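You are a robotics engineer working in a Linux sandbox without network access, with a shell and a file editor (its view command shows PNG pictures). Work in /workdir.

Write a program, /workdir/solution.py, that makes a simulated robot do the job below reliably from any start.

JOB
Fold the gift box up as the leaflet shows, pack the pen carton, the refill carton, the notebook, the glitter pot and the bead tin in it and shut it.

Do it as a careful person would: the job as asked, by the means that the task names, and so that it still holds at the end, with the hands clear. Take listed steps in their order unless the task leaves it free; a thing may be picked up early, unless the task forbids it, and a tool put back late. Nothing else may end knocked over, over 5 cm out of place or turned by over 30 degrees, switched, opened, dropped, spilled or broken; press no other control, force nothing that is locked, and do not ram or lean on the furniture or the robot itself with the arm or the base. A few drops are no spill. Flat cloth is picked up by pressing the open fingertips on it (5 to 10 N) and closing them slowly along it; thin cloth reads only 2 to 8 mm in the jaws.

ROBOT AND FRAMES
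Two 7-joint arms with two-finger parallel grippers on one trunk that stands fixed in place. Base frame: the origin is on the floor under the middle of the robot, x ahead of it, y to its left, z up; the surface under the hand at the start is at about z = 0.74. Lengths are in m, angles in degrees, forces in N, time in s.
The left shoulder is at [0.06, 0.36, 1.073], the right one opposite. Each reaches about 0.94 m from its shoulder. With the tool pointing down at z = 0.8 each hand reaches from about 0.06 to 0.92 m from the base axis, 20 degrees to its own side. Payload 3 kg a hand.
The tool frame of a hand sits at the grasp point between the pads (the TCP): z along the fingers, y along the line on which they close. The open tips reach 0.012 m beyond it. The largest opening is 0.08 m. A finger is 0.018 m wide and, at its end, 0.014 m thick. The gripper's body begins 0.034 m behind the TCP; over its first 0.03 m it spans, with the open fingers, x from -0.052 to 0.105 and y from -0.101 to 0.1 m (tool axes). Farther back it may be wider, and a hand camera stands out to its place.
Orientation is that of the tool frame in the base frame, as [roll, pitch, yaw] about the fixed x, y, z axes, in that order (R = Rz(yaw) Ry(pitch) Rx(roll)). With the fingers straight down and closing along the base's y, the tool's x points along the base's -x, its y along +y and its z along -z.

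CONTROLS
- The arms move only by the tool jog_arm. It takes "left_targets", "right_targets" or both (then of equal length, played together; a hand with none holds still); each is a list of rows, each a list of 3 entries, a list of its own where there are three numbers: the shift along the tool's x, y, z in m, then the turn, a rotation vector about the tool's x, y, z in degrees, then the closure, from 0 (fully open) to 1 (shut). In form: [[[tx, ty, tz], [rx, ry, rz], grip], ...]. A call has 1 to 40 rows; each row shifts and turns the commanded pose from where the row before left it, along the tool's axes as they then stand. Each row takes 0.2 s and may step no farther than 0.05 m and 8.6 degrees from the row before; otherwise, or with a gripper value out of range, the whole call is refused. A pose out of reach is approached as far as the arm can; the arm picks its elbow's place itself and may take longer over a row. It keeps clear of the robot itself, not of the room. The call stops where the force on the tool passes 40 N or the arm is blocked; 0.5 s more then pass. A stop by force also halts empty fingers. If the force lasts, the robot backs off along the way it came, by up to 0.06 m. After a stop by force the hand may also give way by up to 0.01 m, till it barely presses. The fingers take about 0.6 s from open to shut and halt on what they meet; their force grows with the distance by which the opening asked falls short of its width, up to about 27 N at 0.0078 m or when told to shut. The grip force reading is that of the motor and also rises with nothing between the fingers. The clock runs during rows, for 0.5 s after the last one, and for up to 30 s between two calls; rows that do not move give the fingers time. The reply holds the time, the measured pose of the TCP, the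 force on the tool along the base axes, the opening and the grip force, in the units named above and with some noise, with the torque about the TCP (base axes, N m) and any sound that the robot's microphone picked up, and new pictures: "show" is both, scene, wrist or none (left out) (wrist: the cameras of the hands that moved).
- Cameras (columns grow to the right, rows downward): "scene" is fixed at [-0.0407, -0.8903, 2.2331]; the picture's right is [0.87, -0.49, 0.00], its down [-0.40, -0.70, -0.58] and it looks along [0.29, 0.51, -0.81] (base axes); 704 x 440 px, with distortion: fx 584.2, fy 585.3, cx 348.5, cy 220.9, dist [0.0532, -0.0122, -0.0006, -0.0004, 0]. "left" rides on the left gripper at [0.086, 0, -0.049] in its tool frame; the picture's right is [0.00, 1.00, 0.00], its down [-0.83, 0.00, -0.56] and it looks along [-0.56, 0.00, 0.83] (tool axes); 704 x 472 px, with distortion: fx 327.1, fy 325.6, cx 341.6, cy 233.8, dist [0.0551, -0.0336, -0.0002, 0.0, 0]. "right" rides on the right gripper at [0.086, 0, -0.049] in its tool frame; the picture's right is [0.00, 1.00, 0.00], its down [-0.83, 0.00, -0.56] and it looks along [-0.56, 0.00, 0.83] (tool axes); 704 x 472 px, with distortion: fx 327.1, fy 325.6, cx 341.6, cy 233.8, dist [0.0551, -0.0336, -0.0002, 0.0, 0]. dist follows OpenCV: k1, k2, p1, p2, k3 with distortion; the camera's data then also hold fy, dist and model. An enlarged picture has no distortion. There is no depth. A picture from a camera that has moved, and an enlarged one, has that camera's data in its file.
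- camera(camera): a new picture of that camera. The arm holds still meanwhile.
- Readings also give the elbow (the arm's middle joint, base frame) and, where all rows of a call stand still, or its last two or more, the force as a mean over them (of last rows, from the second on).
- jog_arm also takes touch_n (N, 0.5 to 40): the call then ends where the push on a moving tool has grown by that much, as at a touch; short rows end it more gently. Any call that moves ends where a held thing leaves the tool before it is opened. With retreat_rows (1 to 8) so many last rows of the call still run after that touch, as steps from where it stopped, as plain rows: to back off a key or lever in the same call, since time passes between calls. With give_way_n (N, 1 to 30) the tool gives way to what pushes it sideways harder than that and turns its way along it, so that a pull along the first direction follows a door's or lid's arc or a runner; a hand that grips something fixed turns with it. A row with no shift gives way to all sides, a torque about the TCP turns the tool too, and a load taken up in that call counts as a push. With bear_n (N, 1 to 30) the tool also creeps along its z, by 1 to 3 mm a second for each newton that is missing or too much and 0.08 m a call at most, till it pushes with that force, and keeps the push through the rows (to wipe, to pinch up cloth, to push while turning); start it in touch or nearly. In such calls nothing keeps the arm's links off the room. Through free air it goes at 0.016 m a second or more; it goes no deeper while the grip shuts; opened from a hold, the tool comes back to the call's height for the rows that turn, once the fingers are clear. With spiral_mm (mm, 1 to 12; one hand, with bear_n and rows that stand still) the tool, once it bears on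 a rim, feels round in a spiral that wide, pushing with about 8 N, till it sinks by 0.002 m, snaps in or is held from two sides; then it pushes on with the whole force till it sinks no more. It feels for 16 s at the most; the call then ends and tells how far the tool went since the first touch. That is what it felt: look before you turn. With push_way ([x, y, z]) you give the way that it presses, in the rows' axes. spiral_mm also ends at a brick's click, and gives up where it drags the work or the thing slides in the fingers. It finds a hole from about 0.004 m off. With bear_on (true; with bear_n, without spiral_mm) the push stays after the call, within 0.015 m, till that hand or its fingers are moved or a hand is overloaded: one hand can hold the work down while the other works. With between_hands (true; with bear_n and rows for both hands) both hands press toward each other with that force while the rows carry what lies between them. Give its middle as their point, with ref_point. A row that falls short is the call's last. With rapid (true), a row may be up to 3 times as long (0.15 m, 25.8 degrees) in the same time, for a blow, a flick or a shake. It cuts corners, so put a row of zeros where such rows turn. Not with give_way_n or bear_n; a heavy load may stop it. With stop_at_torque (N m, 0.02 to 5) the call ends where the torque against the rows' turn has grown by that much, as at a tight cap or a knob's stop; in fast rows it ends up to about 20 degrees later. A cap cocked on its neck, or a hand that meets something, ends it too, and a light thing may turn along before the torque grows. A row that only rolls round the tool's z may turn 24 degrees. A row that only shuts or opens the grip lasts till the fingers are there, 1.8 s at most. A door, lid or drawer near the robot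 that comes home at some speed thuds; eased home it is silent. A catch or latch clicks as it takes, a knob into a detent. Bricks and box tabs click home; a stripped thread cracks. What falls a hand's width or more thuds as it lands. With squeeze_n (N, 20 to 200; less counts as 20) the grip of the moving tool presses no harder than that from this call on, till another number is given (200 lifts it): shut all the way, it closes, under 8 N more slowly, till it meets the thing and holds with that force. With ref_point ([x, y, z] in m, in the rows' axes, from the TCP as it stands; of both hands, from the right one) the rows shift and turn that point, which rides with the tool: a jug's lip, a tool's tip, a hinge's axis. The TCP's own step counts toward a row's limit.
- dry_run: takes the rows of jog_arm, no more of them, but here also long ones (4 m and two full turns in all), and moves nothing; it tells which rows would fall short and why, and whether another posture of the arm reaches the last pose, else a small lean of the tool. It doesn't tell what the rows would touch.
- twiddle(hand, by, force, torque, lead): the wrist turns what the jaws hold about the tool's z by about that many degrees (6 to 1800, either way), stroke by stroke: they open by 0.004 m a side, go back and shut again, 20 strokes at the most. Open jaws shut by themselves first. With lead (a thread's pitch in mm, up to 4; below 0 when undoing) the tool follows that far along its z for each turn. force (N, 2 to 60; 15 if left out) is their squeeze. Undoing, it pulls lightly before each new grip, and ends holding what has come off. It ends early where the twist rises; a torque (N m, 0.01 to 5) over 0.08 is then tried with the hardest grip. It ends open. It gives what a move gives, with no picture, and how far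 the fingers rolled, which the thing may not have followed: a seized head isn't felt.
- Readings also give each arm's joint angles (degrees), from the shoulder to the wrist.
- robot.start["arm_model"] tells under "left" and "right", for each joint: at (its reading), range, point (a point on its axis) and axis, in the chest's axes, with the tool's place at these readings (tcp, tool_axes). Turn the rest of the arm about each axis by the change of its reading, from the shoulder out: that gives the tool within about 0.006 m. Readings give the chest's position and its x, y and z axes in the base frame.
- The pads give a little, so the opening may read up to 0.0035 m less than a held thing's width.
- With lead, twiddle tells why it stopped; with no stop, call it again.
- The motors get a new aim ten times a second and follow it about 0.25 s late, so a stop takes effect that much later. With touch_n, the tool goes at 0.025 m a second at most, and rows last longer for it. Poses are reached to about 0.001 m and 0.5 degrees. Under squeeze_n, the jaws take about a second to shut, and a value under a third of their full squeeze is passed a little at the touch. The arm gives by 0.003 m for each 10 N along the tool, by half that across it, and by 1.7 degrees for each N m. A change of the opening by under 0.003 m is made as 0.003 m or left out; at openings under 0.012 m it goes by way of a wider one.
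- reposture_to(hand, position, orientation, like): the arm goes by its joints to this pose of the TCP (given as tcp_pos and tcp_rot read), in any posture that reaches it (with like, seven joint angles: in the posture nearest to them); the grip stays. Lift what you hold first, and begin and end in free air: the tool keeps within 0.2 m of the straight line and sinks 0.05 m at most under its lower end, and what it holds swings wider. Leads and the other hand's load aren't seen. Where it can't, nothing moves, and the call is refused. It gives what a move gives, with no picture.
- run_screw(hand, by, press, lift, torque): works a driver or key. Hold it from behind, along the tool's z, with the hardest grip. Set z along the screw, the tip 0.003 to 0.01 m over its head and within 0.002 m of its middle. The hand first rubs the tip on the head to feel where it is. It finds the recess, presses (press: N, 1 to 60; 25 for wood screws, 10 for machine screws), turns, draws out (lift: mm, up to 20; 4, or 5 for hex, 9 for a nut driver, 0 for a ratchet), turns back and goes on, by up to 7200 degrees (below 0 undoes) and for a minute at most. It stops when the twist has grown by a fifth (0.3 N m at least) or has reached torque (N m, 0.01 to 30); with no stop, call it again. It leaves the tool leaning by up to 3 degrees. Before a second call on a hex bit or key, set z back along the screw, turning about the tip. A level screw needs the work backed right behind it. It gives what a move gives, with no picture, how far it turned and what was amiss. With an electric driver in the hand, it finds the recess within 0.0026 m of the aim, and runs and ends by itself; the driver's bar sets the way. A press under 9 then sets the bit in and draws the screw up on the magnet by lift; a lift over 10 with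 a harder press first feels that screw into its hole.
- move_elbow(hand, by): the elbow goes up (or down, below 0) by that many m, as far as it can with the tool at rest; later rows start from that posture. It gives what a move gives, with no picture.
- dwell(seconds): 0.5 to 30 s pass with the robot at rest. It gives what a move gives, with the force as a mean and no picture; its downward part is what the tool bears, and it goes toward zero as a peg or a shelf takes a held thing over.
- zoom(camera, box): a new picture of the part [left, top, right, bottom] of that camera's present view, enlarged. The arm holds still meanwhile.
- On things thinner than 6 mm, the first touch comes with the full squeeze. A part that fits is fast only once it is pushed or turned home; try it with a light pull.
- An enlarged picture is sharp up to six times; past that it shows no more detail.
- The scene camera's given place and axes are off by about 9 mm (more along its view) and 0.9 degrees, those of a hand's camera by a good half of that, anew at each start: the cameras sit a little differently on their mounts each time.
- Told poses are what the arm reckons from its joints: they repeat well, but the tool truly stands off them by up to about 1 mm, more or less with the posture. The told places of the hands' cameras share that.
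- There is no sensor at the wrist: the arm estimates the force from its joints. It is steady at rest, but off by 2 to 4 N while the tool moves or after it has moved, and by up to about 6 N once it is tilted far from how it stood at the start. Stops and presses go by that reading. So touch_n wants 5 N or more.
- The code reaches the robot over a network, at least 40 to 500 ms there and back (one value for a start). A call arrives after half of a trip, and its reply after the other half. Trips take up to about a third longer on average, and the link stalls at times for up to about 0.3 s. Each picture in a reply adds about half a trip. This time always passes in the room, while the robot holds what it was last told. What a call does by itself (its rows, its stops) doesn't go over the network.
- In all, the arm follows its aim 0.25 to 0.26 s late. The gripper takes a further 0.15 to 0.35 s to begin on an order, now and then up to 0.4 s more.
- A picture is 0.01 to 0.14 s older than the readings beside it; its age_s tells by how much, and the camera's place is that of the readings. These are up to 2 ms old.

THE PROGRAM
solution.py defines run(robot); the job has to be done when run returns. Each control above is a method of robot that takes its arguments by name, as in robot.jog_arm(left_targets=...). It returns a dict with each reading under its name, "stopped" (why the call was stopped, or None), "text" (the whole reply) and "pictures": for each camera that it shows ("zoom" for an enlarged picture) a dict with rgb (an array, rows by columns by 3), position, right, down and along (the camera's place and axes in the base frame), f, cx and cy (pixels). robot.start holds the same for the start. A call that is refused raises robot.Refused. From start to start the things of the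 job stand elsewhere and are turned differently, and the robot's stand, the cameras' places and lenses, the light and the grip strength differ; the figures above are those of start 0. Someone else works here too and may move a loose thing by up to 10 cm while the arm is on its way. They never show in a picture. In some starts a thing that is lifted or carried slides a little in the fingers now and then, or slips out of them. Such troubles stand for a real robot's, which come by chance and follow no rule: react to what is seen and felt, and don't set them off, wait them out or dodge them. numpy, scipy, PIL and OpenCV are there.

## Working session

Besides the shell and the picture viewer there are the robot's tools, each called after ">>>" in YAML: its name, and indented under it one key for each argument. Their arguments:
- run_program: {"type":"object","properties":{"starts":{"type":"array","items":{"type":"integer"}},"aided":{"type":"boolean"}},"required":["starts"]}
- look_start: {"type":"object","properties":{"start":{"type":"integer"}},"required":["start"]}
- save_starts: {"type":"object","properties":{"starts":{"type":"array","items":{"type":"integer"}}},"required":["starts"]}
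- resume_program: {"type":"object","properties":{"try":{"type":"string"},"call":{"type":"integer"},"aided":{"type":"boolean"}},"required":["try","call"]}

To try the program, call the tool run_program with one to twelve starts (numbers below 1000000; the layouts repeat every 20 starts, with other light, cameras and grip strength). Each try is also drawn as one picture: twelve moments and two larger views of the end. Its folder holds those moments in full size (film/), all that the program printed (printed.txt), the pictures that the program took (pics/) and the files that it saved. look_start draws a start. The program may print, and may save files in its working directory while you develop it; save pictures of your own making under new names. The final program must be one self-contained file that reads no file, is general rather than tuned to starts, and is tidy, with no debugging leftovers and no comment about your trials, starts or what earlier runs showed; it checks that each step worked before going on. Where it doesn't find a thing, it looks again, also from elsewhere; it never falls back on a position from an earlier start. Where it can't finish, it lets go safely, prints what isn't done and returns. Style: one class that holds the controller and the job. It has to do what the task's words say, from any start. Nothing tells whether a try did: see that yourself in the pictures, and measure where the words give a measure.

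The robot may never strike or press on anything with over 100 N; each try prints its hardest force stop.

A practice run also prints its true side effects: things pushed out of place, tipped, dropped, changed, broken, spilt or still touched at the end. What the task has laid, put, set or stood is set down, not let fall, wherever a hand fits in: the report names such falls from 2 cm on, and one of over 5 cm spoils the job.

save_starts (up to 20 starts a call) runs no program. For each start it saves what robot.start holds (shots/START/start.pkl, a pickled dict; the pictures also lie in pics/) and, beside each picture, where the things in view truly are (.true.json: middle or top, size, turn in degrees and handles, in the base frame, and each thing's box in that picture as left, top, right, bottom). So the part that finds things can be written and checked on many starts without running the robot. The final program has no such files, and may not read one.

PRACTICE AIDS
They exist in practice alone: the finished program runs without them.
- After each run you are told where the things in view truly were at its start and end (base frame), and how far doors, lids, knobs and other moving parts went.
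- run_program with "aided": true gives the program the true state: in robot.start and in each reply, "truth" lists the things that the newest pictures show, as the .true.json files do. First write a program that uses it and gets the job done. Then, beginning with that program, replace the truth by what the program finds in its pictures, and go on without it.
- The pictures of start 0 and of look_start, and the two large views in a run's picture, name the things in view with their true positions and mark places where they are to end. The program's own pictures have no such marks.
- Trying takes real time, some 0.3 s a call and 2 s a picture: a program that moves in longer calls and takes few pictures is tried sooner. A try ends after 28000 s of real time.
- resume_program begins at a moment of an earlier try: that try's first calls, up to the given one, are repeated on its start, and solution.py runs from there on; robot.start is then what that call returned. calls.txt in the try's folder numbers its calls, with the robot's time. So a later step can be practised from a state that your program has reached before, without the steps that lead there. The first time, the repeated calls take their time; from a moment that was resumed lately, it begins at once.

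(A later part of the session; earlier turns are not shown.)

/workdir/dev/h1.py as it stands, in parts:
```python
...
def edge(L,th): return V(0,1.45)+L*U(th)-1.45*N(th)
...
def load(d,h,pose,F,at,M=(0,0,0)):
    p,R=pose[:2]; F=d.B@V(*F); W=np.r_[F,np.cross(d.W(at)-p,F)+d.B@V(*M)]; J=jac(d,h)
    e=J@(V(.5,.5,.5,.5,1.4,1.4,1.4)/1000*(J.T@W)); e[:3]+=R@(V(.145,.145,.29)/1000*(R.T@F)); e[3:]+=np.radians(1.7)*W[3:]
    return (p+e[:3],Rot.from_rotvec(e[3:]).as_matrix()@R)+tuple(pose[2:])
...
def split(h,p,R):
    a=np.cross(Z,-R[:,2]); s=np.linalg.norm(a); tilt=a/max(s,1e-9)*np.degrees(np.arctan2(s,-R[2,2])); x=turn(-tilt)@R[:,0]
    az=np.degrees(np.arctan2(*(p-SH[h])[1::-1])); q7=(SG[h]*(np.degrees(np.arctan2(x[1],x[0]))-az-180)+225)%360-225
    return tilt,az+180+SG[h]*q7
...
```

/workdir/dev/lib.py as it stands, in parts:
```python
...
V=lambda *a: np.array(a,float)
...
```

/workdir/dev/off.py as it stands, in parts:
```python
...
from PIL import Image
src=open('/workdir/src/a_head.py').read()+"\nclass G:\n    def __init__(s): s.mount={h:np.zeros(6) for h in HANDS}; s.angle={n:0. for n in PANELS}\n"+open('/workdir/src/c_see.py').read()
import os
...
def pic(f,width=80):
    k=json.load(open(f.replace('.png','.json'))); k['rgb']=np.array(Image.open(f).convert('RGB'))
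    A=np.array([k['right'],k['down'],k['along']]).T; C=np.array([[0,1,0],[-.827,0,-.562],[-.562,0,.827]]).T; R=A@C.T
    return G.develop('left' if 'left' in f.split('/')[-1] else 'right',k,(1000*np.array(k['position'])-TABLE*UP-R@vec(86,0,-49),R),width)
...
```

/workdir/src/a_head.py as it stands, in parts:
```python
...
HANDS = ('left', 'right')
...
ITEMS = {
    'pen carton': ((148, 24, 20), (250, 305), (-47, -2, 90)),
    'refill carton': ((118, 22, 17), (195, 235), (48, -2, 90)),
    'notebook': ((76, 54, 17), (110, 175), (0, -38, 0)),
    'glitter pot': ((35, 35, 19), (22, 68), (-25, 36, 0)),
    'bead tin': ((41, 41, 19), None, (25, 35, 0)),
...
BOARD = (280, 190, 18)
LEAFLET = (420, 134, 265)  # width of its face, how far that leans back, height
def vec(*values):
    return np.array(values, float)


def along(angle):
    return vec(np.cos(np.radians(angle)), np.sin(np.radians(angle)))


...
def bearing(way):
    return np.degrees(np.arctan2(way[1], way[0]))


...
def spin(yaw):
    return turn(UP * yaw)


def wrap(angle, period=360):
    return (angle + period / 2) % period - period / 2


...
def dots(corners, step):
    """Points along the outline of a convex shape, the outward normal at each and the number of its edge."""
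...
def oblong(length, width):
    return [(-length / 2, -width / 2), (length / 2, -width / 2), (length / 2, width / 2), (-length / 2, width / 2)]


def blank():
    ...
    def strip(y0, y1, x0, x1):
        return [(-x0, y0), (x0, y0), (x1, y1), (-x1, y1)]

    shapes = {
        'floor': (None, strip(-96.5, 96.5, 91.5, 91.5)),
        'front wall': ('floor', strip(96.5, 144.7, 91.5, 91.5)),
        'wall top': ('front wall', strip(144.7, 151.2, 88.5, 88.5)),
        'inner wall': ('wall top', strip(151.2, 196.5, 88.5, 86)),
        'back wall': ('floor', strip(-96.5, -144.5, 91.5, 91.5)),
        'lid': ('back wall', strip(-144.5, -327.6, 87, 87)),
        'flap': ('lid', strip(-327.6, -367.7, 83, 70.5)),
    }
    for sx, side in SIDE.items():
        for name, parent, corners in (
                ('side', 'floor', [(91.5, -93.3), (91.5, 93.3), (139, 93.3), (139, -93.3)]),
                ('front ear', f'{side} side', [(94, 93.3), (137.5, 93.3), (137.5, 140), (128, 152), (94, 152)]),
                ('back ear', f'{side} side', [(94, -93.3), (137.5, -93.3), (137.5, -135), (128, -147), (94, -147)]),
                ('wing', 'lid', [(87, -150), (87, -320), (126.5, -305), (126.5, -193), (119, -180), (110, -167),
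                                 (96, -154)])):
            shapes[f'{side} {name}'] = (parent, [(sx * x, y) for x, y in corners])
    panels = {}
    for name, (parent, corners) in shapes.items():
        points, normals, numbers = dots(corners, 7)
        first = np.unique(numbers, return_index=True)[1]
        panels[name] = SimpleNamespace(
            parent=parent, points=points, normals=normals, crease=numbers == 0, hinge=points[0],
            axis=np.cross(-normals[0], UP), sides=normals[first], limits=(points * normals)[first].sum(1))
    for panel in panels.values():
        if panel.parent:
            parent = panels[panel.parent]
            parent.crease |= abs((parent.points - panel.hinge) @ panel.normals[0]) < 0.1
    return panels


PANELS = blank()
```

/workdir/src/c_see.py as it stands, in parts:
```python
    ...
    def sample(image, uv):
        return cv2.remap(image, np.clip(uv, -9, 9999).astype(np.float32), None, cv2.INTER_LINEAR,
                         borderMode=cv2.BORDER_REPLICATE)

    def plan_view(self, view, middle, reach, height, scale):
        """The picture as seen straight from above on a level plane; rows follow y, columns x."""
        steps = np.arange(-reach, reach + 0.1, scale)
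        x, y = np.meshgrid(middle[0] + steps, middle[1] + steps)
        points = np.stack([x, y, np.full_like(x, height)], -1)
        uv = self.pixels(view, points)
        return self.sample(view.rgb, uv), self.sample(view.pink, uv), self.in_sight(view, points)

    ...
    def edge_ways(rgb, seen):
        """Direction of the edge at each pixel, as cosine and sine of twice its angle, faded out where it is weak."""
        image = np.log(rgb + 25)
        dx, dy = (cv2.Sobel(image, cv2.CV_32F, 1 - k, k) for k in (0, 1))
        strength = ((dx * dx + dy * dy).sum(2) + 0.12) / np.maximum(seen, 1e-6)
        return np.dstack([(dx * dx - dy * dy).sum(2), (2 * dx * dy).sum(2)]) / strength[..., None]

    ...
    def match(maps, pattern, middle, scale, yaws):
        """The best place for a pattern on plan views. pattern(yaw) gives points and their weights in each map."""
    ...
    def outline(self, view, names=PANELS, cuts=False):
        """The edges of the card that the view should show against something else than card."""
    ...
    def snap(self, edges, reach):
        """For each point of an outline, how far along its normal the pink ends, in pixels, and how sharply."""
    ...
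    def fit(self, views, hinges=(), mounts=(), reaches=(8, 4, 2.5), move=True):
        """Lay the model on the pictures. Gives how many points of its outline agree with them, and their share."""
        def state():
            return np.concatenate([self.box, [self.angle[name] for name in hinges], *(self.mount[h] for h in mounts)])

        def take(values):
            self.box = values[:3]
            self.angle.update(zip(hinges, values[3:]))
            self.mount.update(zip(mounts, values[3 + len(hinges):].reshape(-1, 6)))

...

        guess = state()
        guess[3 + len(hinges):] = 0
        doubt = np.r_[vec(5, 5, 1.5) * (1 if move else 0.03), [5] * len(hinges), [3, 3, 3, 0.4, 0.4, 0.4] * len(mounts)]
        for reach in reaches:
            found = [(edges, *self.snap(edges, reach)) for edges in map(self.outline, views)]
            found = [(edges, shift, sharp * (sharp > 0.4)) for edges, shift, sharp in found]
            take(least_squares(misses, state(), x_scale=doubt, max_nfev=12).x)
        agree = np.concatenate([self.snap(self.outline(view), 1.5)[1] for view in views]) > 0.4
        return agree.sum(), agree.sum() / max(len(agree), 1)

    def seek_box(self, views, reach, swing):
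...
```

View /workdir/tmp/m.png

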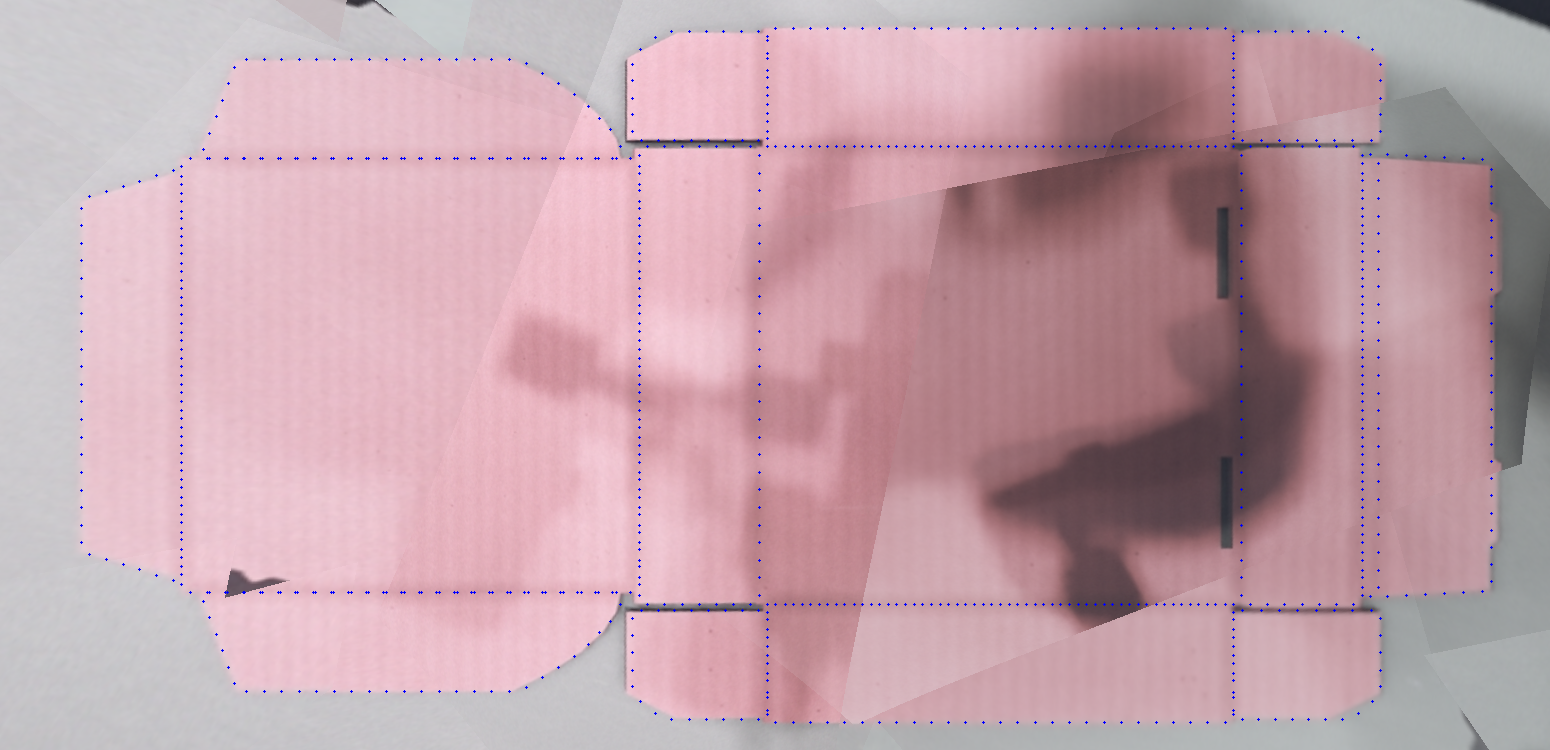

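```bash
cd /workdir; python - <<'EOF'
p='src/a_head.py'; s=open(p).read()
s=s.replace("(137.5, 140), (128, 152)","(137.5, 132), (127, 152)").replace("(137.5, -135), (128, -147), (94, -147)","(137.5, -129.7), (127, -149.7), (94, -149.7)")
s=s.replace("""[(87, -150), (87, -320), (126.5, -305), (126.5, -193), (119, -180), (110, -167),
                                 (96, -154)]""","""[(87, -150.2), (87, -321.4), (126.5, -305.7), (126.5, -194.5), (118.7, -180),
                                 (110.3, -167), (104, -159.7), (96, -154)]""").replace("strip(-327.6, -367.7, 83, 70.5)","strip(-327.6, -367.7, 82.2, 70.3)")
s=s.replace("""    for panel in panels.values():
        if panel.parent:""","""    edge = panels['inner wall'].points
    edge[(edge[:, 1] > 196) & (abs(abs(edge[:, 0]) - 50) < 17), 1] += 2.7  # the two tabs
    for panel in panels.values():
        if panel.parent:""")
open(p,'w').write(s)
p='src/c_see.py'; s=open(p).read()
s=s.replace("""        agree = np.concatenate([self.snap(self.outline(view), 1.5)[1] for view in views]) > 0.4
        return agree.sum(), agree.sum() / max(len(agree), 1)
""","""
    def agreement(self, views, names=PANELS, cuts=False):
        \"\"\"How many points of the model's outline the pictures bear out, and their share of those not burnt out.\"\"\"
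        good = known = 0
        for edges in (self.outline(view, names, cuts) for view in views):
            if len(edges.uv):
                sharp = self.snap(edges, 1.5)[1] > 0.4
                burnt = self.sample(edges.view.rgb, (edges.uv - 2 * edges.normal)[None])[0].min(1) > 230
                good, known = good + sharp.sum(), known + (sharp | ~burnt).sum()
        return good, good / max(known, 1)
""").replace('''Lay the model on the pictures. Gives how many points of its outline agree with them, and their share."""''','''Lay the model on the pictures, by the box's place and the folds and camera mounts that are named."""''')
open(p,'w').write(s)
EOF
cat > src/d_find.py <<'EOF'

    # ---------------------------------------------------------------- finding the other things

    def edge_map(self, views, middle, reach, height):
        """The edges that the views agree on in a level plane, at 2 mm a pixel, without those of pink things."""
        total, count = 0, 0
        for view in views:
            rgb, pink, seen = self.plan_view(view, middle, reach, height, 2)
            seen = cv2.erode(np.uint8(seen & (pink < 0.75)), np.ones((7, 7))) > 0
            total, count = total + self.edge_ways(cv2.GaussianBlur(rgb, (0, 0), 0.8), seen), count + seen
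        return total / np.maximum(count, 1)[..., None]

    @staticmethod
    def edge_pattern(points, normals):
        def pattern(yaw):
            twice = 2 * np.radians(bearing(normals.T) + yaw)
            return points, np.stack([np.cos(twice), np.sin(twice)], 1) / len(points)
        return pattern

    def find_room(self, views):
        """The table's near edge, the line that the leaflet stands on, and the board."""
        middle, reach = vec(600, 0), 560
        xs = middle[0] + np.arange(-reach, reach + 1, 2)
        ground = self.edge_map(views, middle, reach, 0)
        profile = np.percentile(cv2.blur(ground[..., 0], (1, 41)), 65, axis=0) * (xs < self.box[0] - 60)
        self.table_edge = xs[profile > 0.6 * profile.max()].max() - 2
        pattern = self.edge_pattern(*dots(oblong(*BOARD[:2]), 4)[:2])
        board_score, self.board = self.match(self.edge_map(views, middle, reach, BOARD[2]), pattern, middle, 2,
                                             np.arange(0, 180, 2))
        grid = np.stack([*np.meshgrid(xs, xs - middle[0] + middle[1]), np.zeros((len(xs),) * 2)], -1)
        beyond = ((grid - vec(*self.box[:2], 0)) @ spin(self.box[2]))[..., 0] > 100
        ground *= (beyond & (self.off_board(grid) > 20))[..., None]
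        line = np.outer(np.arange(-0.5, 0.5, 0.01) * LEAFLET[0], (0, 1, 0))
        pattern = self.edge_pattern(line, np.tile(vec(1, 0, 0), (len(line), 1)))
        leaflet_score, self.leaflet = self.match(ground, pattern, middle, 2, np.arange(-40, 41))
        return profile.max(), board_score, leaflet_score

    def off_board(self, points):
        """How far points lie outside the board."""
        beyond = abs(((points - vec(*self.board[:2], 0)) @ spin(self.board[2]))[..., :2]) - vec(*BOARD[:2]) / 2
        return np.linalg.norm(np.maximum(beyond, 0), axis=-1) + np.minimum(beyond.max(-1), 0)

    def find_item(self, name, view, middle, reach, floor, yaws=np.arange(0, 180, 3)):
        """Score (2 at best) and place of an item that lies at the height floor within reach of middle."""
        (length, width, height), hues, _ = ITEMS[name]
        corners = [along(a) * length / 2 for a in range(0, 360, 10)] if length == width else oblong(length, width)
        points, normals, _ = dots(corners, 2)

        def search(middle, reach, scale, yaws):
            eye = self.eye(view)[0] - vec(*middle[:2], floor)
            parallax = vec(*eye[:2], 0) * height / eye[2]

            def pattern(yaw):
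                ways = self.edge_pattern(points, normals)(yaw)[1]
                foot = parallax @ spin(yaw)
                outer = points + 2.5 * normals + np.outer(normals @ foot > 0, foot)
                weights = np.zeros((3, len(points), 3))
                weights[0, :, :2], weights[1, :, 2], weights[2, :, 2] = ways, 1 / len(points), -1 / len(points)
                weights[2] *= hues is not None
                return np.vstack([points, points - 1.5 * normals, outer]), weights.reshape(-1, 3)

            rgb, _, seen = self.plan_view(view, middle, reach + length / 2, floor + height, scale)
            hue, tint, _ = cv2.split(cv2.cvtColor(rgb, cv2.COLOR_RGB2HSV))
            tint = np.clip((tint - 0.15) / 0.12, 0, 1) * (np.ptp(rgb, axis=2) > 14)
            colour = 0.5 - tint if hues is None else tint * (hue > hues[0]) * (hue < hues[1])
            ways = self.edge_ways(cv2.GaussianBlur(rgb, (0, 0), 0.8 / scale), seen)
            return self.match(np.dstack([ways, colour * seen]), pattern, middle, scale, yaws)

        place = search(middle, reach, 1.25, [0] if length == width else yaws)[1]
        return search(place, 12, 0.75, [0] if length == width else place[2] + np.arange(-3, 3.1, 0.5))
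EOF
cat > tmp/t3.py <<'EOF'
exec(open('dev/off.py').read()); import pickle
out={}
for s in (20,21,24,29,31,33,34,35,39):
    T=json.load(open(f'runs/085_start{s}/truth.json')); b=T['gift box']; tr=vec(b['centre'][0]*1000,b['centre'][1]*1000,wrap(b['yaw']+180))
    fs=sorted(f for f in glob.glob(f'runs/085_start{s}/pics/*.png') if 'scene' not in f); V=[pic(f) for f in fs]
    g=G(); g.box=tr+vec(3,-4,1); g.fit(V[2:4],reaches=(14,8,5)); g.fit(V[2:-1],mounts=HANDS,reaches=(14,8,4,2.5,2.5)); out[s]=(g.box,g.mount)
    print(s,'box err in box',(g.box-tr)@spin(tr[2]),[round(g.agreement([v])[1],2) for v in V])
    t=time.time(); sc=g.find_room(V[:-1]); o=T['order board']; l=T.get('gift box leaflet'); 
    foot=vec(*l['centre'][:2])*1000-96.5*along(l['yaw']+90)
    print('  ',np.array(sc),'edge',g.table_edge,'board',(g.board[:2]-vec(*o['centre'][:2])*1000).round(),wrap(g.board[2]-o['yaw']-90,180),'leaf',g.leaflet,(g.leaflet[:2]-foot)@spin(l['yaw']+90)[:2,:2],g.leaflet[2]-l['yaw']-90,'%.1f'%(time.time()-t))
    t=time.time(); print('   ',end='')
    for n in ITEMS:
        sc,p=g.find_item(n,V[-1],g.board,160,18); it=T[n]
        print('%.2f'%sc,(p[:2]-vec(*it['centre'][:2])*1000).round(1),round(wrap(p[2]-it['yaw'],90)) if ITEMS[n][0][0]>50 else '',end=' | ')
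    print('%.1f'%(time.time()-t))
pickle.dump(out,open('tmp/cal.pkl','wb'))
EOF
python tmp/t3.py 2>&1 | sed 's/np.float64//g'
```

```text
20 box err in box [ 0.84 -0.16 -0.28] [(1.0), (1.0), (0.98), (1.0), (0.99), (1.0), (1.0), (0.99), (0.99), (1.0), (0.97)]
Traceback (most recent call last):
  File "/workdir/tmp/t3.py", line 9, in <module>
    foot=vec(*l['centre'][:2])*1000-96.5*along(l['yaw']+90)
              ~^^^^^^^^^^
TypeError: 'NoneType' object is not subscriptable
```

```bash
cd /workdir; sed -i "s/l=T.get('gift box leaflet'); /l=T.get('gift box leaflet') or {20:dict(centre=[.886,-.069],yaw=-95)}.get(s,dict(centre=[0,0],yaw=-90))/; s/\[round(g.agreement(\[v\])\[1\],2) for v in V\]/np.array([g.agreement([v])[1] for v in V])/" tmp/t3.py; python tmp/t3.py 2>&1 | sed 's/np.float64//g'
```

```text
20 box err in box [ 0.84 -0.16 -0.28] [1.   1.   0.98 1.   0.99 1.   1.   0.99 0.99 1.   0.97]
   [0.84 0.74 0.71] edge 318.0 board [ 2. -2.] 0.0 leaf [790. -78.  -5.] [  1.65 -17.33] 0.0 5.2
   1.86 [ 1.6 -4.9] 0 | 1.92 [ 1.4 -3.9] 0 | 1.77 [ 1.6 -4.1] 0 | 1.94 [ 1.  -4.2]  | 1.47 [ 0.5 -3.2]  | 2.8
21 box err in box [ 0.73  1.35 -0.56] [1.   1.   1.   0.99 0.98 0.98 0.98 0.98 0.95 0.98 1.  ]
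   [0.88 0.76 0.62] edge 218.0 board [ 0. -1.] -1.0 leaf [1138. -144.   -3.] [517.36  90.15] 0.0 5.0
   1.85 [ 0.4 -1.6] 0 | 1.81 [ 1.4 -0.6] 0 | 1.86 [ 0.9 -1.4] 0 | 1.48 [ 1.  -2.2]  | 1.48 [ 1.5 -1.2]  | 2.9
24 box err in box [-1.36  1.59  0.21] [1.   1.   1.   1.   0.98 0.99 0.99 0.97 0.98 0.99 1.  ]
   [0.94 0.75 0.87] edge 266.0 board [-1. -2.] -1.0 leaf [722. -32. -13.] [2.88 0.97] 0.0 5.6
   1.78 [-0.6 -0.6] 0 | 1.84 [-0.6 -0.6] 0 | 1.64 [-0.6 -0.4] 0 | 1.80 [-1.5  0.2]  | 1.48 [-0.8  0.2]  | 3.1
29 box err in box [-0.58  0.94  0.54] [0.98 1.   0.99 1.   0.98 0.98 1.   1.   1.   0.98 1.  ]
   [0.86 0.67 0.88] edge 316.0 board [0. 0.] 0.0 leaf [744.  -8.  18.] [ 4.45 -0.09] 1.0 4.6
   1.73 [0.4 0.6] 0 | 1.87 [ 0.1 -0.1] 0 | 1.83 [ 0.1 -0.6] 0 | 1.97 [ 0.5 -1. ]  | 1.46 [ 1.  -0.5]  | 2.9
31 box err in box [ 0.37  1.69 -0.19] [1.   1.   1.   0.99 0.99 0.99 1.   0.98 1.   0.99 0.96]
   [0.9  0.83 0.91] edge 418.0 board [-1.  2.] 1.0 leaf [788. -36.  -6.] [884.5 -36. ] -6.0 5.1
   1.81 [0.1 1.1] 0 | 1.25 [0.9 1.9] 0 | 1.80 [-0.4  1.6] 0 | 1.09 [-0.2  0.2]  | 1.44 [-0.5  0.8]  | 2.8
33 box err in box [0.9  0.19 0.3 ] [1.   0.99 0.99 1.   1.   1.   1.   0.98 0.99 0.98 1.  ]
   [0.81 0.84 0.94] edge 418.0 board [ 0. -2.] 0.0 leaf [876. -12.   0.] [972.5 -12. ] 0.0 4.5
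   1.93 [ 1.4 -1.4] 0 | 1.57 [ 0.9 -1.4] 0 | 1.84 [ 1.4 -0.6] 0 | 1.95 [ 0.8 -1.5]  | 1.46 [ 1.8 -2. ]  | 2.9
34 box err in box [-0.49  0.78 -0.1 ] [0.99 1.   0.98 0.99 1.   1.   1.   1.   0.99 0.99 1.  ]
   [0.8  0.75 0.94] edge 414.0 board [-6.  1.] 0.0 leaf [878. -88. -14.] [974.5 -88. ] -14.0 4.7
   1.87 [-0.9 -0.6] 0 | 1.75 [-0.9 -0.6] 0 | 1.77 [-0.6  1.1] 0 | 1.96 [-1.5  0.5]  | 1.36 [-2.2  0. ]  | 2.9
35 box err in box [-0.85  1.51 -0.19] [0.88 1.   0.99 1.   0.98 0.99 0.99 0.99 0.99 0.98 1.  ]
   [0.93 0.77 0.81] edge 266.0 board [-2. -1.] -1.0 leaf [ 604. -232.    5.] [ 2.63 -5.84] 0.0 5.2
   1.93 [-0.9  0.1] 0 | 1.80 [-1.4  0.6] 0 | 1.85 [-0.9  1.6] 0 | 1.94 [-0.8 -0.2]  | 1.40 [-2.  0.]  | 3.1
39 box err in box [-0.22  1.75 -0.25] [0.   0.   1.   1.   0.98 0.98 0.98 0.98 0.99 0.98 0.88]
   [0.98 0.79 0.84] edge 218.0 board [1. 0.] 0.0 leaf [ 606. -300.    6.] [ 0.66 -3.  ] 0.0 5.5
   1.52 [1.4 2.9] 1 | 1.92 [1.6 2.4] 0 | 1.51 [0.4 2.9] 0 | 1.91 [0.2 1.8]  | 1.38 [-0.2  2. ]  | 3.1
```

```bash
cd /workdir; grep -l click runs/*/printed.txt; for r in $(grep -l click runs/*/printed.txt | head -2); do d=$(dirname $r); echo == $d; sed -n '/^def main/,$p' $d/solution.py; cat $r; done; echo == 062; sed -n '/^def main/,$p' runs/062_start8/solution.py; cat runs/06[012]_start8/printed.txt
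```

```text
runs/064_start8/printed.txt
== runs/064_start8
def main(robot):
    d=Dev(robot,(0.524,-0.111,-18.2)); h='left'; d.grip[h]=1.; d.cam('left'); d.truthframe(); A=Pad(d,h,(0,96.5),(0,1),(-1,0)); F0=0
    M=lambda u,z,w,F=None:A((u,z),F,w=w,y=0)
    def mv(way,tag,**o):
        r=d.move(**{h:way},show='wrist',**o)
        print(' |',tag,fw(d)[:3],A.uz(0).round(1),A.f(F0),d.last[h+'_width'],d.last[h+'_finger_force'],snd(r))
    for u,z in((-3,18),(-3,14),(-3,10),(-3,6),(-3,2),(-3,-2)): mv([M(u,z,0)]*2,z,v=0.02)
    mv([M(-3,6,0)]+[M(-3,6,30)]*3,'open'); mv([M(-3,70,30)]*3,'up')
    print(d.last['text'][-300:])
 | 18 [89.9, 71.2, 108.9] [-2.9 20.8] [-2.5  0.4] 0.0092 16.3 []
 | 14 [89.9, 71.2, 108.9] [-2.9 20.8] [-0.9  9.5] 0.0092 16.5 []
 | 10 [89.7, 77.3, 103.0] [-2.8 20.1] [-0.2 16.8] 0.0094 17.1 []
 | 6 [89.7, 81.1, 99.3] [-2.8 18.2] [-0.2 20. ] 0.0094 17.5 ['heard: click, click']
 | 2 [89.7, 81.1, 99.3] [-2.8 14. ] [ 0.9 21.5] 0.0094 16.4 []
 | -2 [89.8, 81.5, 99.0] [-2.9 10.6] [ 1.3 21.3] 0.0092 16.6 []
 | open [89.5, 81.0, 98.0] [-3.  7.] [-0.   0.3] 0.0302 0.1 []
 | up [89.5, 81.0, 98.0] [-2.9 71.3] [0.3 0.6] 0.0302 0.0 []
nger_force: 0.1
right_joint angles: [13.5, 27.5, 6.4, 139.3, -12.2, 13.8, -40.6]
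right_elbow: [0.27, -0.3001, 1.3161]
left joints allow a turn about the tool's z of: [260.0, -130.0]
chest position: [-0.0006, 0.0001, 1.073]
chest axes: [[1.0, 0.0, 0.0006], [0.0, 1.0, -0.0002], [-0.0006, 0.0002, 1.0]]
== 062
def main(robot):
    d=Dev(robot,(0.526,-0.112,-19)); h='left'; d.cam('left'); d.truthframe(); A=Pad(d,h,(0,96.5),(0,1),(-1,0)); F0=0
    M=lambda u,z,w,F=None:A((u,z),F,w=w,y=0)
    def mv(way,tag,**o):
        r=d.move(**{h:way},show='wrist',**o)
        print(' |',tag,fw(d)[:3],A.uz(0).round(1),A.f(F0),d.last[h+'_width'],d.last[h+'_finger_force'],snd(r))
    d.zoomat('left',d.W((-50,76,3)),0.025); d.zoomat('left',d.W((-80,85,20)),0.04)
    for z in(19,21,23,25,27): mv([M(-8,z,0)]*2,z,v=0.02)
    d.zoomat('left',d.W((-50,76,3)),0.025)
    print(d.last['text'][-600:])
 hold 14 [ 1.  4. 18.]right back ear [(33.2, 85.0, [0.0, 1.0, -1.0]), (93.5, 85.8, [-1.0, -0.0, -1.0]), (153.9, 77.4, [2.0, 0.0, -0.0])] -> 79.6
left back ear [(34.5, 86.2, [1.0, -1.0, -1.0]), (93.0, 85.0, [0.0, -2.0, 0.0]), (152.1, 77.8, [0.0, -0.0, -0.0])] -> 79.0
 hold 13 [ 2. -0. 17.]right front ear [(36.7, 86.2, [0.0, 2.0, -0.0]), (95.7, 85.8, [1.0, 1.0, 2.0]), (154.5, 78.3, [0.0, 0.0, -0.0])] -> 79.8
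left front ear [(35.0, 86.5, [0.0, 0.0, 0.0]), (96.1, 85.3, [2.0, 1.0, -2.0]), (154.4, 77.2, [-2.0, 2.0, -1.0])] -> 79.8
right side 77.7 91.0 [-1.  -1.6] 85.8
left side 77.2 92.0 [ 1.5 -1. ] 85.4
ears n 44 box [0. 0. 1.] 0.0 tilt 0 {'left front ear': 79.7, 'right front ear': 79.8, 'right back ear': 79.6, 'left back ear': 78.9}
 hold 22 [ 2.  2. 31.] z0 1.0 z 1.2 u 0.5 f 11.8 rest 20.0 [ 0. -1.] [ 35.  33.  -4. 124.  -7.   7.  24.]
[20.0, 1.3, 1.3, 83.8, 83.6, 79.8, 79.8]
n 56
 | b [91.1, 9.8, 7.7, 81.2, 81.0, 94.4, 94.3] [26.2 86. ] [ 2.4 -1.3] 0.0473 []
 | c [94.2, 43.7, 11.3, 80.5, 80.0, 122.1, 120.3] [-0.3 72.7] [7.  0.2] 0.0468 []
 | d [94.5, 60.8, 14.5, 80.2, 80.0, 124.9, 119.7] [-6.8 58.4] [ 6.9 12.2] 0.0468 []
 | e [94.3, 57.7, 21.9, 80.2, 80.8, 123.0, 120.2] [-6.7 55.8] [ 1.8 28.9] 0.0475 []
  call 62 stopped in row 3 (left hand):  at 40 N 
 | f [92.3, 62.7, 20.2, 83.3, 83.3, 111.2, 111.3] [-11.8  55.8] [2.  5.3] 0.036 []
 | up [86.3, 6.6, 5.7, 81.3, None, 88.8, 88.8] [37.7 86.2] [0.4 1.8] 0.0477 []
 | free [47.2, 1.4, 1.4, 81.3, 81.1, None, 79.8] [123.3  80.4] [-0.3  1.1] 0.048 []
 | over [47.1, 1.4, 1.4, 81.3, 81.1, None, 79.8] [99.  67.8] [-1.8  1.6] 0.048 []
 | on [51.3, 1.8, 1.6, 81.0, 80.9, None, 80.1] [87.6 66.3] [2.5 7.1] 0.0477 []
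 | c [76.5, 14.6, 13.9, 80.4, None, 86.6, 86.5] [29.2 88. ] [1.3 9.4] 0.0484 []
 | d [84.8, 64.5, 14.5, 82.7, None, 94.1, 94.4] [-13.9  66.9] [-1.7  4.3] 0.0482 []
 | e [81.6, 87.5, 24.7, 90.0, None, 89.9, 89.1] [-13.   42.7] [-5.1  5.9] 0.0489 []
 | f [86.5, 87.4, 42.6, 90.0, None, 89.4, 89.4] [-12.6  31.2] [-0.6  5.1] 0.04 []
 | g [89.4, 97.2, 59.9, 90.0, None, 89.6, 89.6] [-8.1 20.1] [-4.4  4.6] 0.0246 []
 | h [88.7, 96.4, 62.8, 90.0, None, 89.5, 89.5] [-8.5 18.6] [-9.5  9.5] 0.0213 []
 | i [88.7, 93.2, 67.1, 90.0, None, 89.5, 89.5] [-8.2 18.7] [-8.1 10. ] 0.0203 []
 | j [88.0, 87.6, 63.8, 90.0, None, 89.5, 89.5] [-9.  20.4] [-5.   2.3] 0.0304 []
 | k [50.2, 53.0, 36.6, 90.0, None, 87.2, 83.2] [-3.3 69.9] [-1.2  1. ] 0.0298 []
 n 20 box [-3. -2.  1.] 0.0 tilt 0 {'wall top': 52.9, 'inner wall': 36.5, 'front wall': 49.8, 'right back ear': 79.5, 'left back ear': 78.9, 'left front ear': 83.1, 'right front ear': 83.4}
 | 19 [88.7, 92.4, 68.3] [-7.9 18.8] [-9.1  6.1] 0.0202 20.4 []
 | 21 [88.8, 91.9, 69.0] [-7.7 18.8] [-8.8  4.6] 0.0202 19.5 []
 | 23 [88.6, 88.0, 74.9] [-6.7 19.2] [-7.5 -1.4] 0.019 17.4 []
 | 25 [89.8, 73.3, 96.8] [-4.8 20.6] [-4.7  2.2] 0.0141 21.8 []
 | 27 [90.0, 71.0, 101.3] [-4.3 20.7] [-3.1 -1.8] 0.0132 15.7 []
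3.70 times; it has an f, cx and cy of its own
```

```bash
cd /workdir; ls; wc -l src/* dev/*.py; cat src/a_head.py
```

```text
dev
pics
runs
shots
solution.py
src
start0
tmp
  129 src/a_head.py
  215 src/c_see.py
   70 src/d_find.py
   31 dev/f1.py
   39 dev/f2.py
   13 dev/f3.py
  103 dev/f4.py
   34 dev/f5.py
   95 dev/f6.py
  102 dev/f7.py
   51 dev/g1.py
  129 dev/h1.py
   32 dev/h2.py
  100 dev/h3.py
   72 dev/h4.py
   26 dev/h5.py
   17 dev/kin.py
   97 dev/lib.py
   17 dev/off.py
   26 dev/vis.py
 1398 total
"""Fold the gift box, pack the order in it and shut it.

Lengths are in mm, heights count from the table top and angles are in degrees. The box frame lies under the middle
of the box's floor: X points to the side that is far from the robot, Y to the front wall and away from the lid.
"""
import re
from types import SimpleNamespace

import cv2
import numpy as np
from scipy.optimize import least_squares
from scipy.spatial.transform import Rotation

TABLE = 740.0
HALF = 1.45  # half the card's thickness
UP = np.array([0.0, 0.0, 1.0])
HANDS = ('left', 'right')
SIGN = {'left': 1, 'right': -1}
OTHER = {'left': 'right', 'right': 'left'}
SHOULDER = {'left': np.array([60.0, 360.0]), 'right': np.array([60.0, -360.0])}
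SIDE = {-1: 'near', 1: 'far'}
END = {-1: 'back', 1: 'front'}

# name: (length, width, height), hues of its rim (None: grey), middle and turn in the box
ITEMS = {
    'pen carton': ((148, 24, 20), (250, 305), (-47, -2, 90)),
    'refill carton': ((118, 22, 17), (195, 235), (48, -2, 90)),
    'notebook': ((76, 54, 17), (110, 175), (0, -38, 0)),
    'glitter pot': ((35, 35, 19), (22, 68), (-25, 36, 0)),
    'bead tin': ((41, 41, 19), None, (25, 35, 0)),
}
BOARD = (280, 190, 18)
LEAFLET = (420, 134, 265)  # width of its face, how far that leans back, height


def vec(*values):
    return np.array(values, float)


def along(angle):
    return vec(np.cos(np.radians(angle)), np.sin(np.radians(angle)))


def across(angle):
    return along(angle + 90)


def bearing(way):
    return np.degrees(np.arctan2(way[1], way[0]))


def unit(vectors):
    return vectors / np.maximum(np.linalg.norm(vectors, axis=-1, keepdims=True), 1e-9)


def turn(rotvec):
    return Rotation.from_rotvec(rotvec, degrees=True).as_matrix()


def spin(yaw):
    return turn(UP * yaw)


def wrap(angle, period=360):
    return (angle + period / 2) % period - period / 2


def placed(points, pose):
    """Points of a thing that stands at pose (x, y, yaw), in the frame that the pose is given in."""
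    return np.asarray(points, float) @ spin(pose[2]).T + vec(pose[0], pose[1], 0)


def dots(corners, step):
    """Points along the outline of a convex shape, the outward normal at each and the number of its edge."""
    corners = np.asarray(corners, float)
    points, normals, numbers = [], [], []
    for i, (a, b) in enumerate(zip(corners, np.roll(corners, -1, 0))):
        normal = unit(vec(b[1] - a[1], a[0] - b[0], 0))
        normal *= np.sign(normal[:2] @ (a - corners.mean(0)))
        count = max(1, round(np.linalg.norm(b - a) / step))
        points += [(*(a + (b - a) * (k + 0.5) / count), 0) for k in range(count)]
        normals += [normal] * count
        numbers += [i] * count
    return np.array(points), np.array(normals), np.array(numbers)


def oblong(length, width):
    return [(-length / 2, -width / 2), (length / 2, -width / 2), (length / 2, width / 2), (-length / 2, width / 2)]


def blank():
    """The panels of the flat card. The first edge of each is the crease that joins it to its parent."""
    def strip(y0, y1, x0, x1):
        return [(-x0, y0), (x0, y0), (x1, y1), (-x1, y1)]

    shapes = {
        'floor': (None, strip(-96.5, 96.5, 91.5, 91.5)),
        'front wall': ('floor', strip(96.5, 144.7, 91.5, 91.5)),
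        'wall top': ('front wall', strip(144.7, 151.2, 88.5, 88.5)),
        'inner wall': ('wall top', strip(151.2, 196.5, 88.5, 86)),
        'back wall': ('floor', strip(-96.5, -144.5, 91.5, 91.5)),
        'lid': ('back wall', strip(-144.5, -327.6, 87, 87)),
        'flap': ('lid', strip(-327.6, -367.7, 82.2, 70.3)),
    }
    for sx, side in SIDE.items():
        for name, parent, corners in (
                ('side', 'floor', [(91.5, -93.3), (91.5, 93.3), (139, 93.3), (139, -93.3)]),
                ('front ear', f'{side} side', [(94, 93.3), (137.5, 93.3), (137.5, 132), (127, 152), (94, 152)]),
                ('back ear', f'{side} side', [(94, -93.3), (137.5, -93.3), (137.5, -129.7), (127, -149.7), (94, -149.7)]),
                ('wing', 'lid', [(87, -150.2), (87, -321.4), (126.5, -305.7), (126.5, -194.5), (118.7, -180),
                                 (110.3, -167), (104, -159.7), (96, -154)])):
            shapes[f'{side} {name}'] = (parent, [(sx * x, y) for x, y in corners])
    panels = {}
    for name, (parent, corners) in shapes.items():
        points, normals, numbers = dots(corners, 7)
        first = np.unique(numbers, return_index=True)[1]
        panels[name] = SimpleNamespace(
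            parent=parent, points=points, normals=normals, crease=numbers == 0, hinge=points[0],
            axis=np.cross(-normals[0], UP), sides=normals[first], limits=(points * normals)[first].sum(1))
    edge = panels['inner wall'].points
    edge[(edge[:, 1] > 196) & (abs(abs(edge[:, 0]) - 50) < 17), 1] += 2.7  # the two tabs
    for panel in panels.values():
        if panel.parent:
            parent = panels[panel.parent]
            parent.crease |= abs((parent.points - panel.hinge) @ panel.normals[0]) < 0.1
    return panels


PANELS = blank()
```

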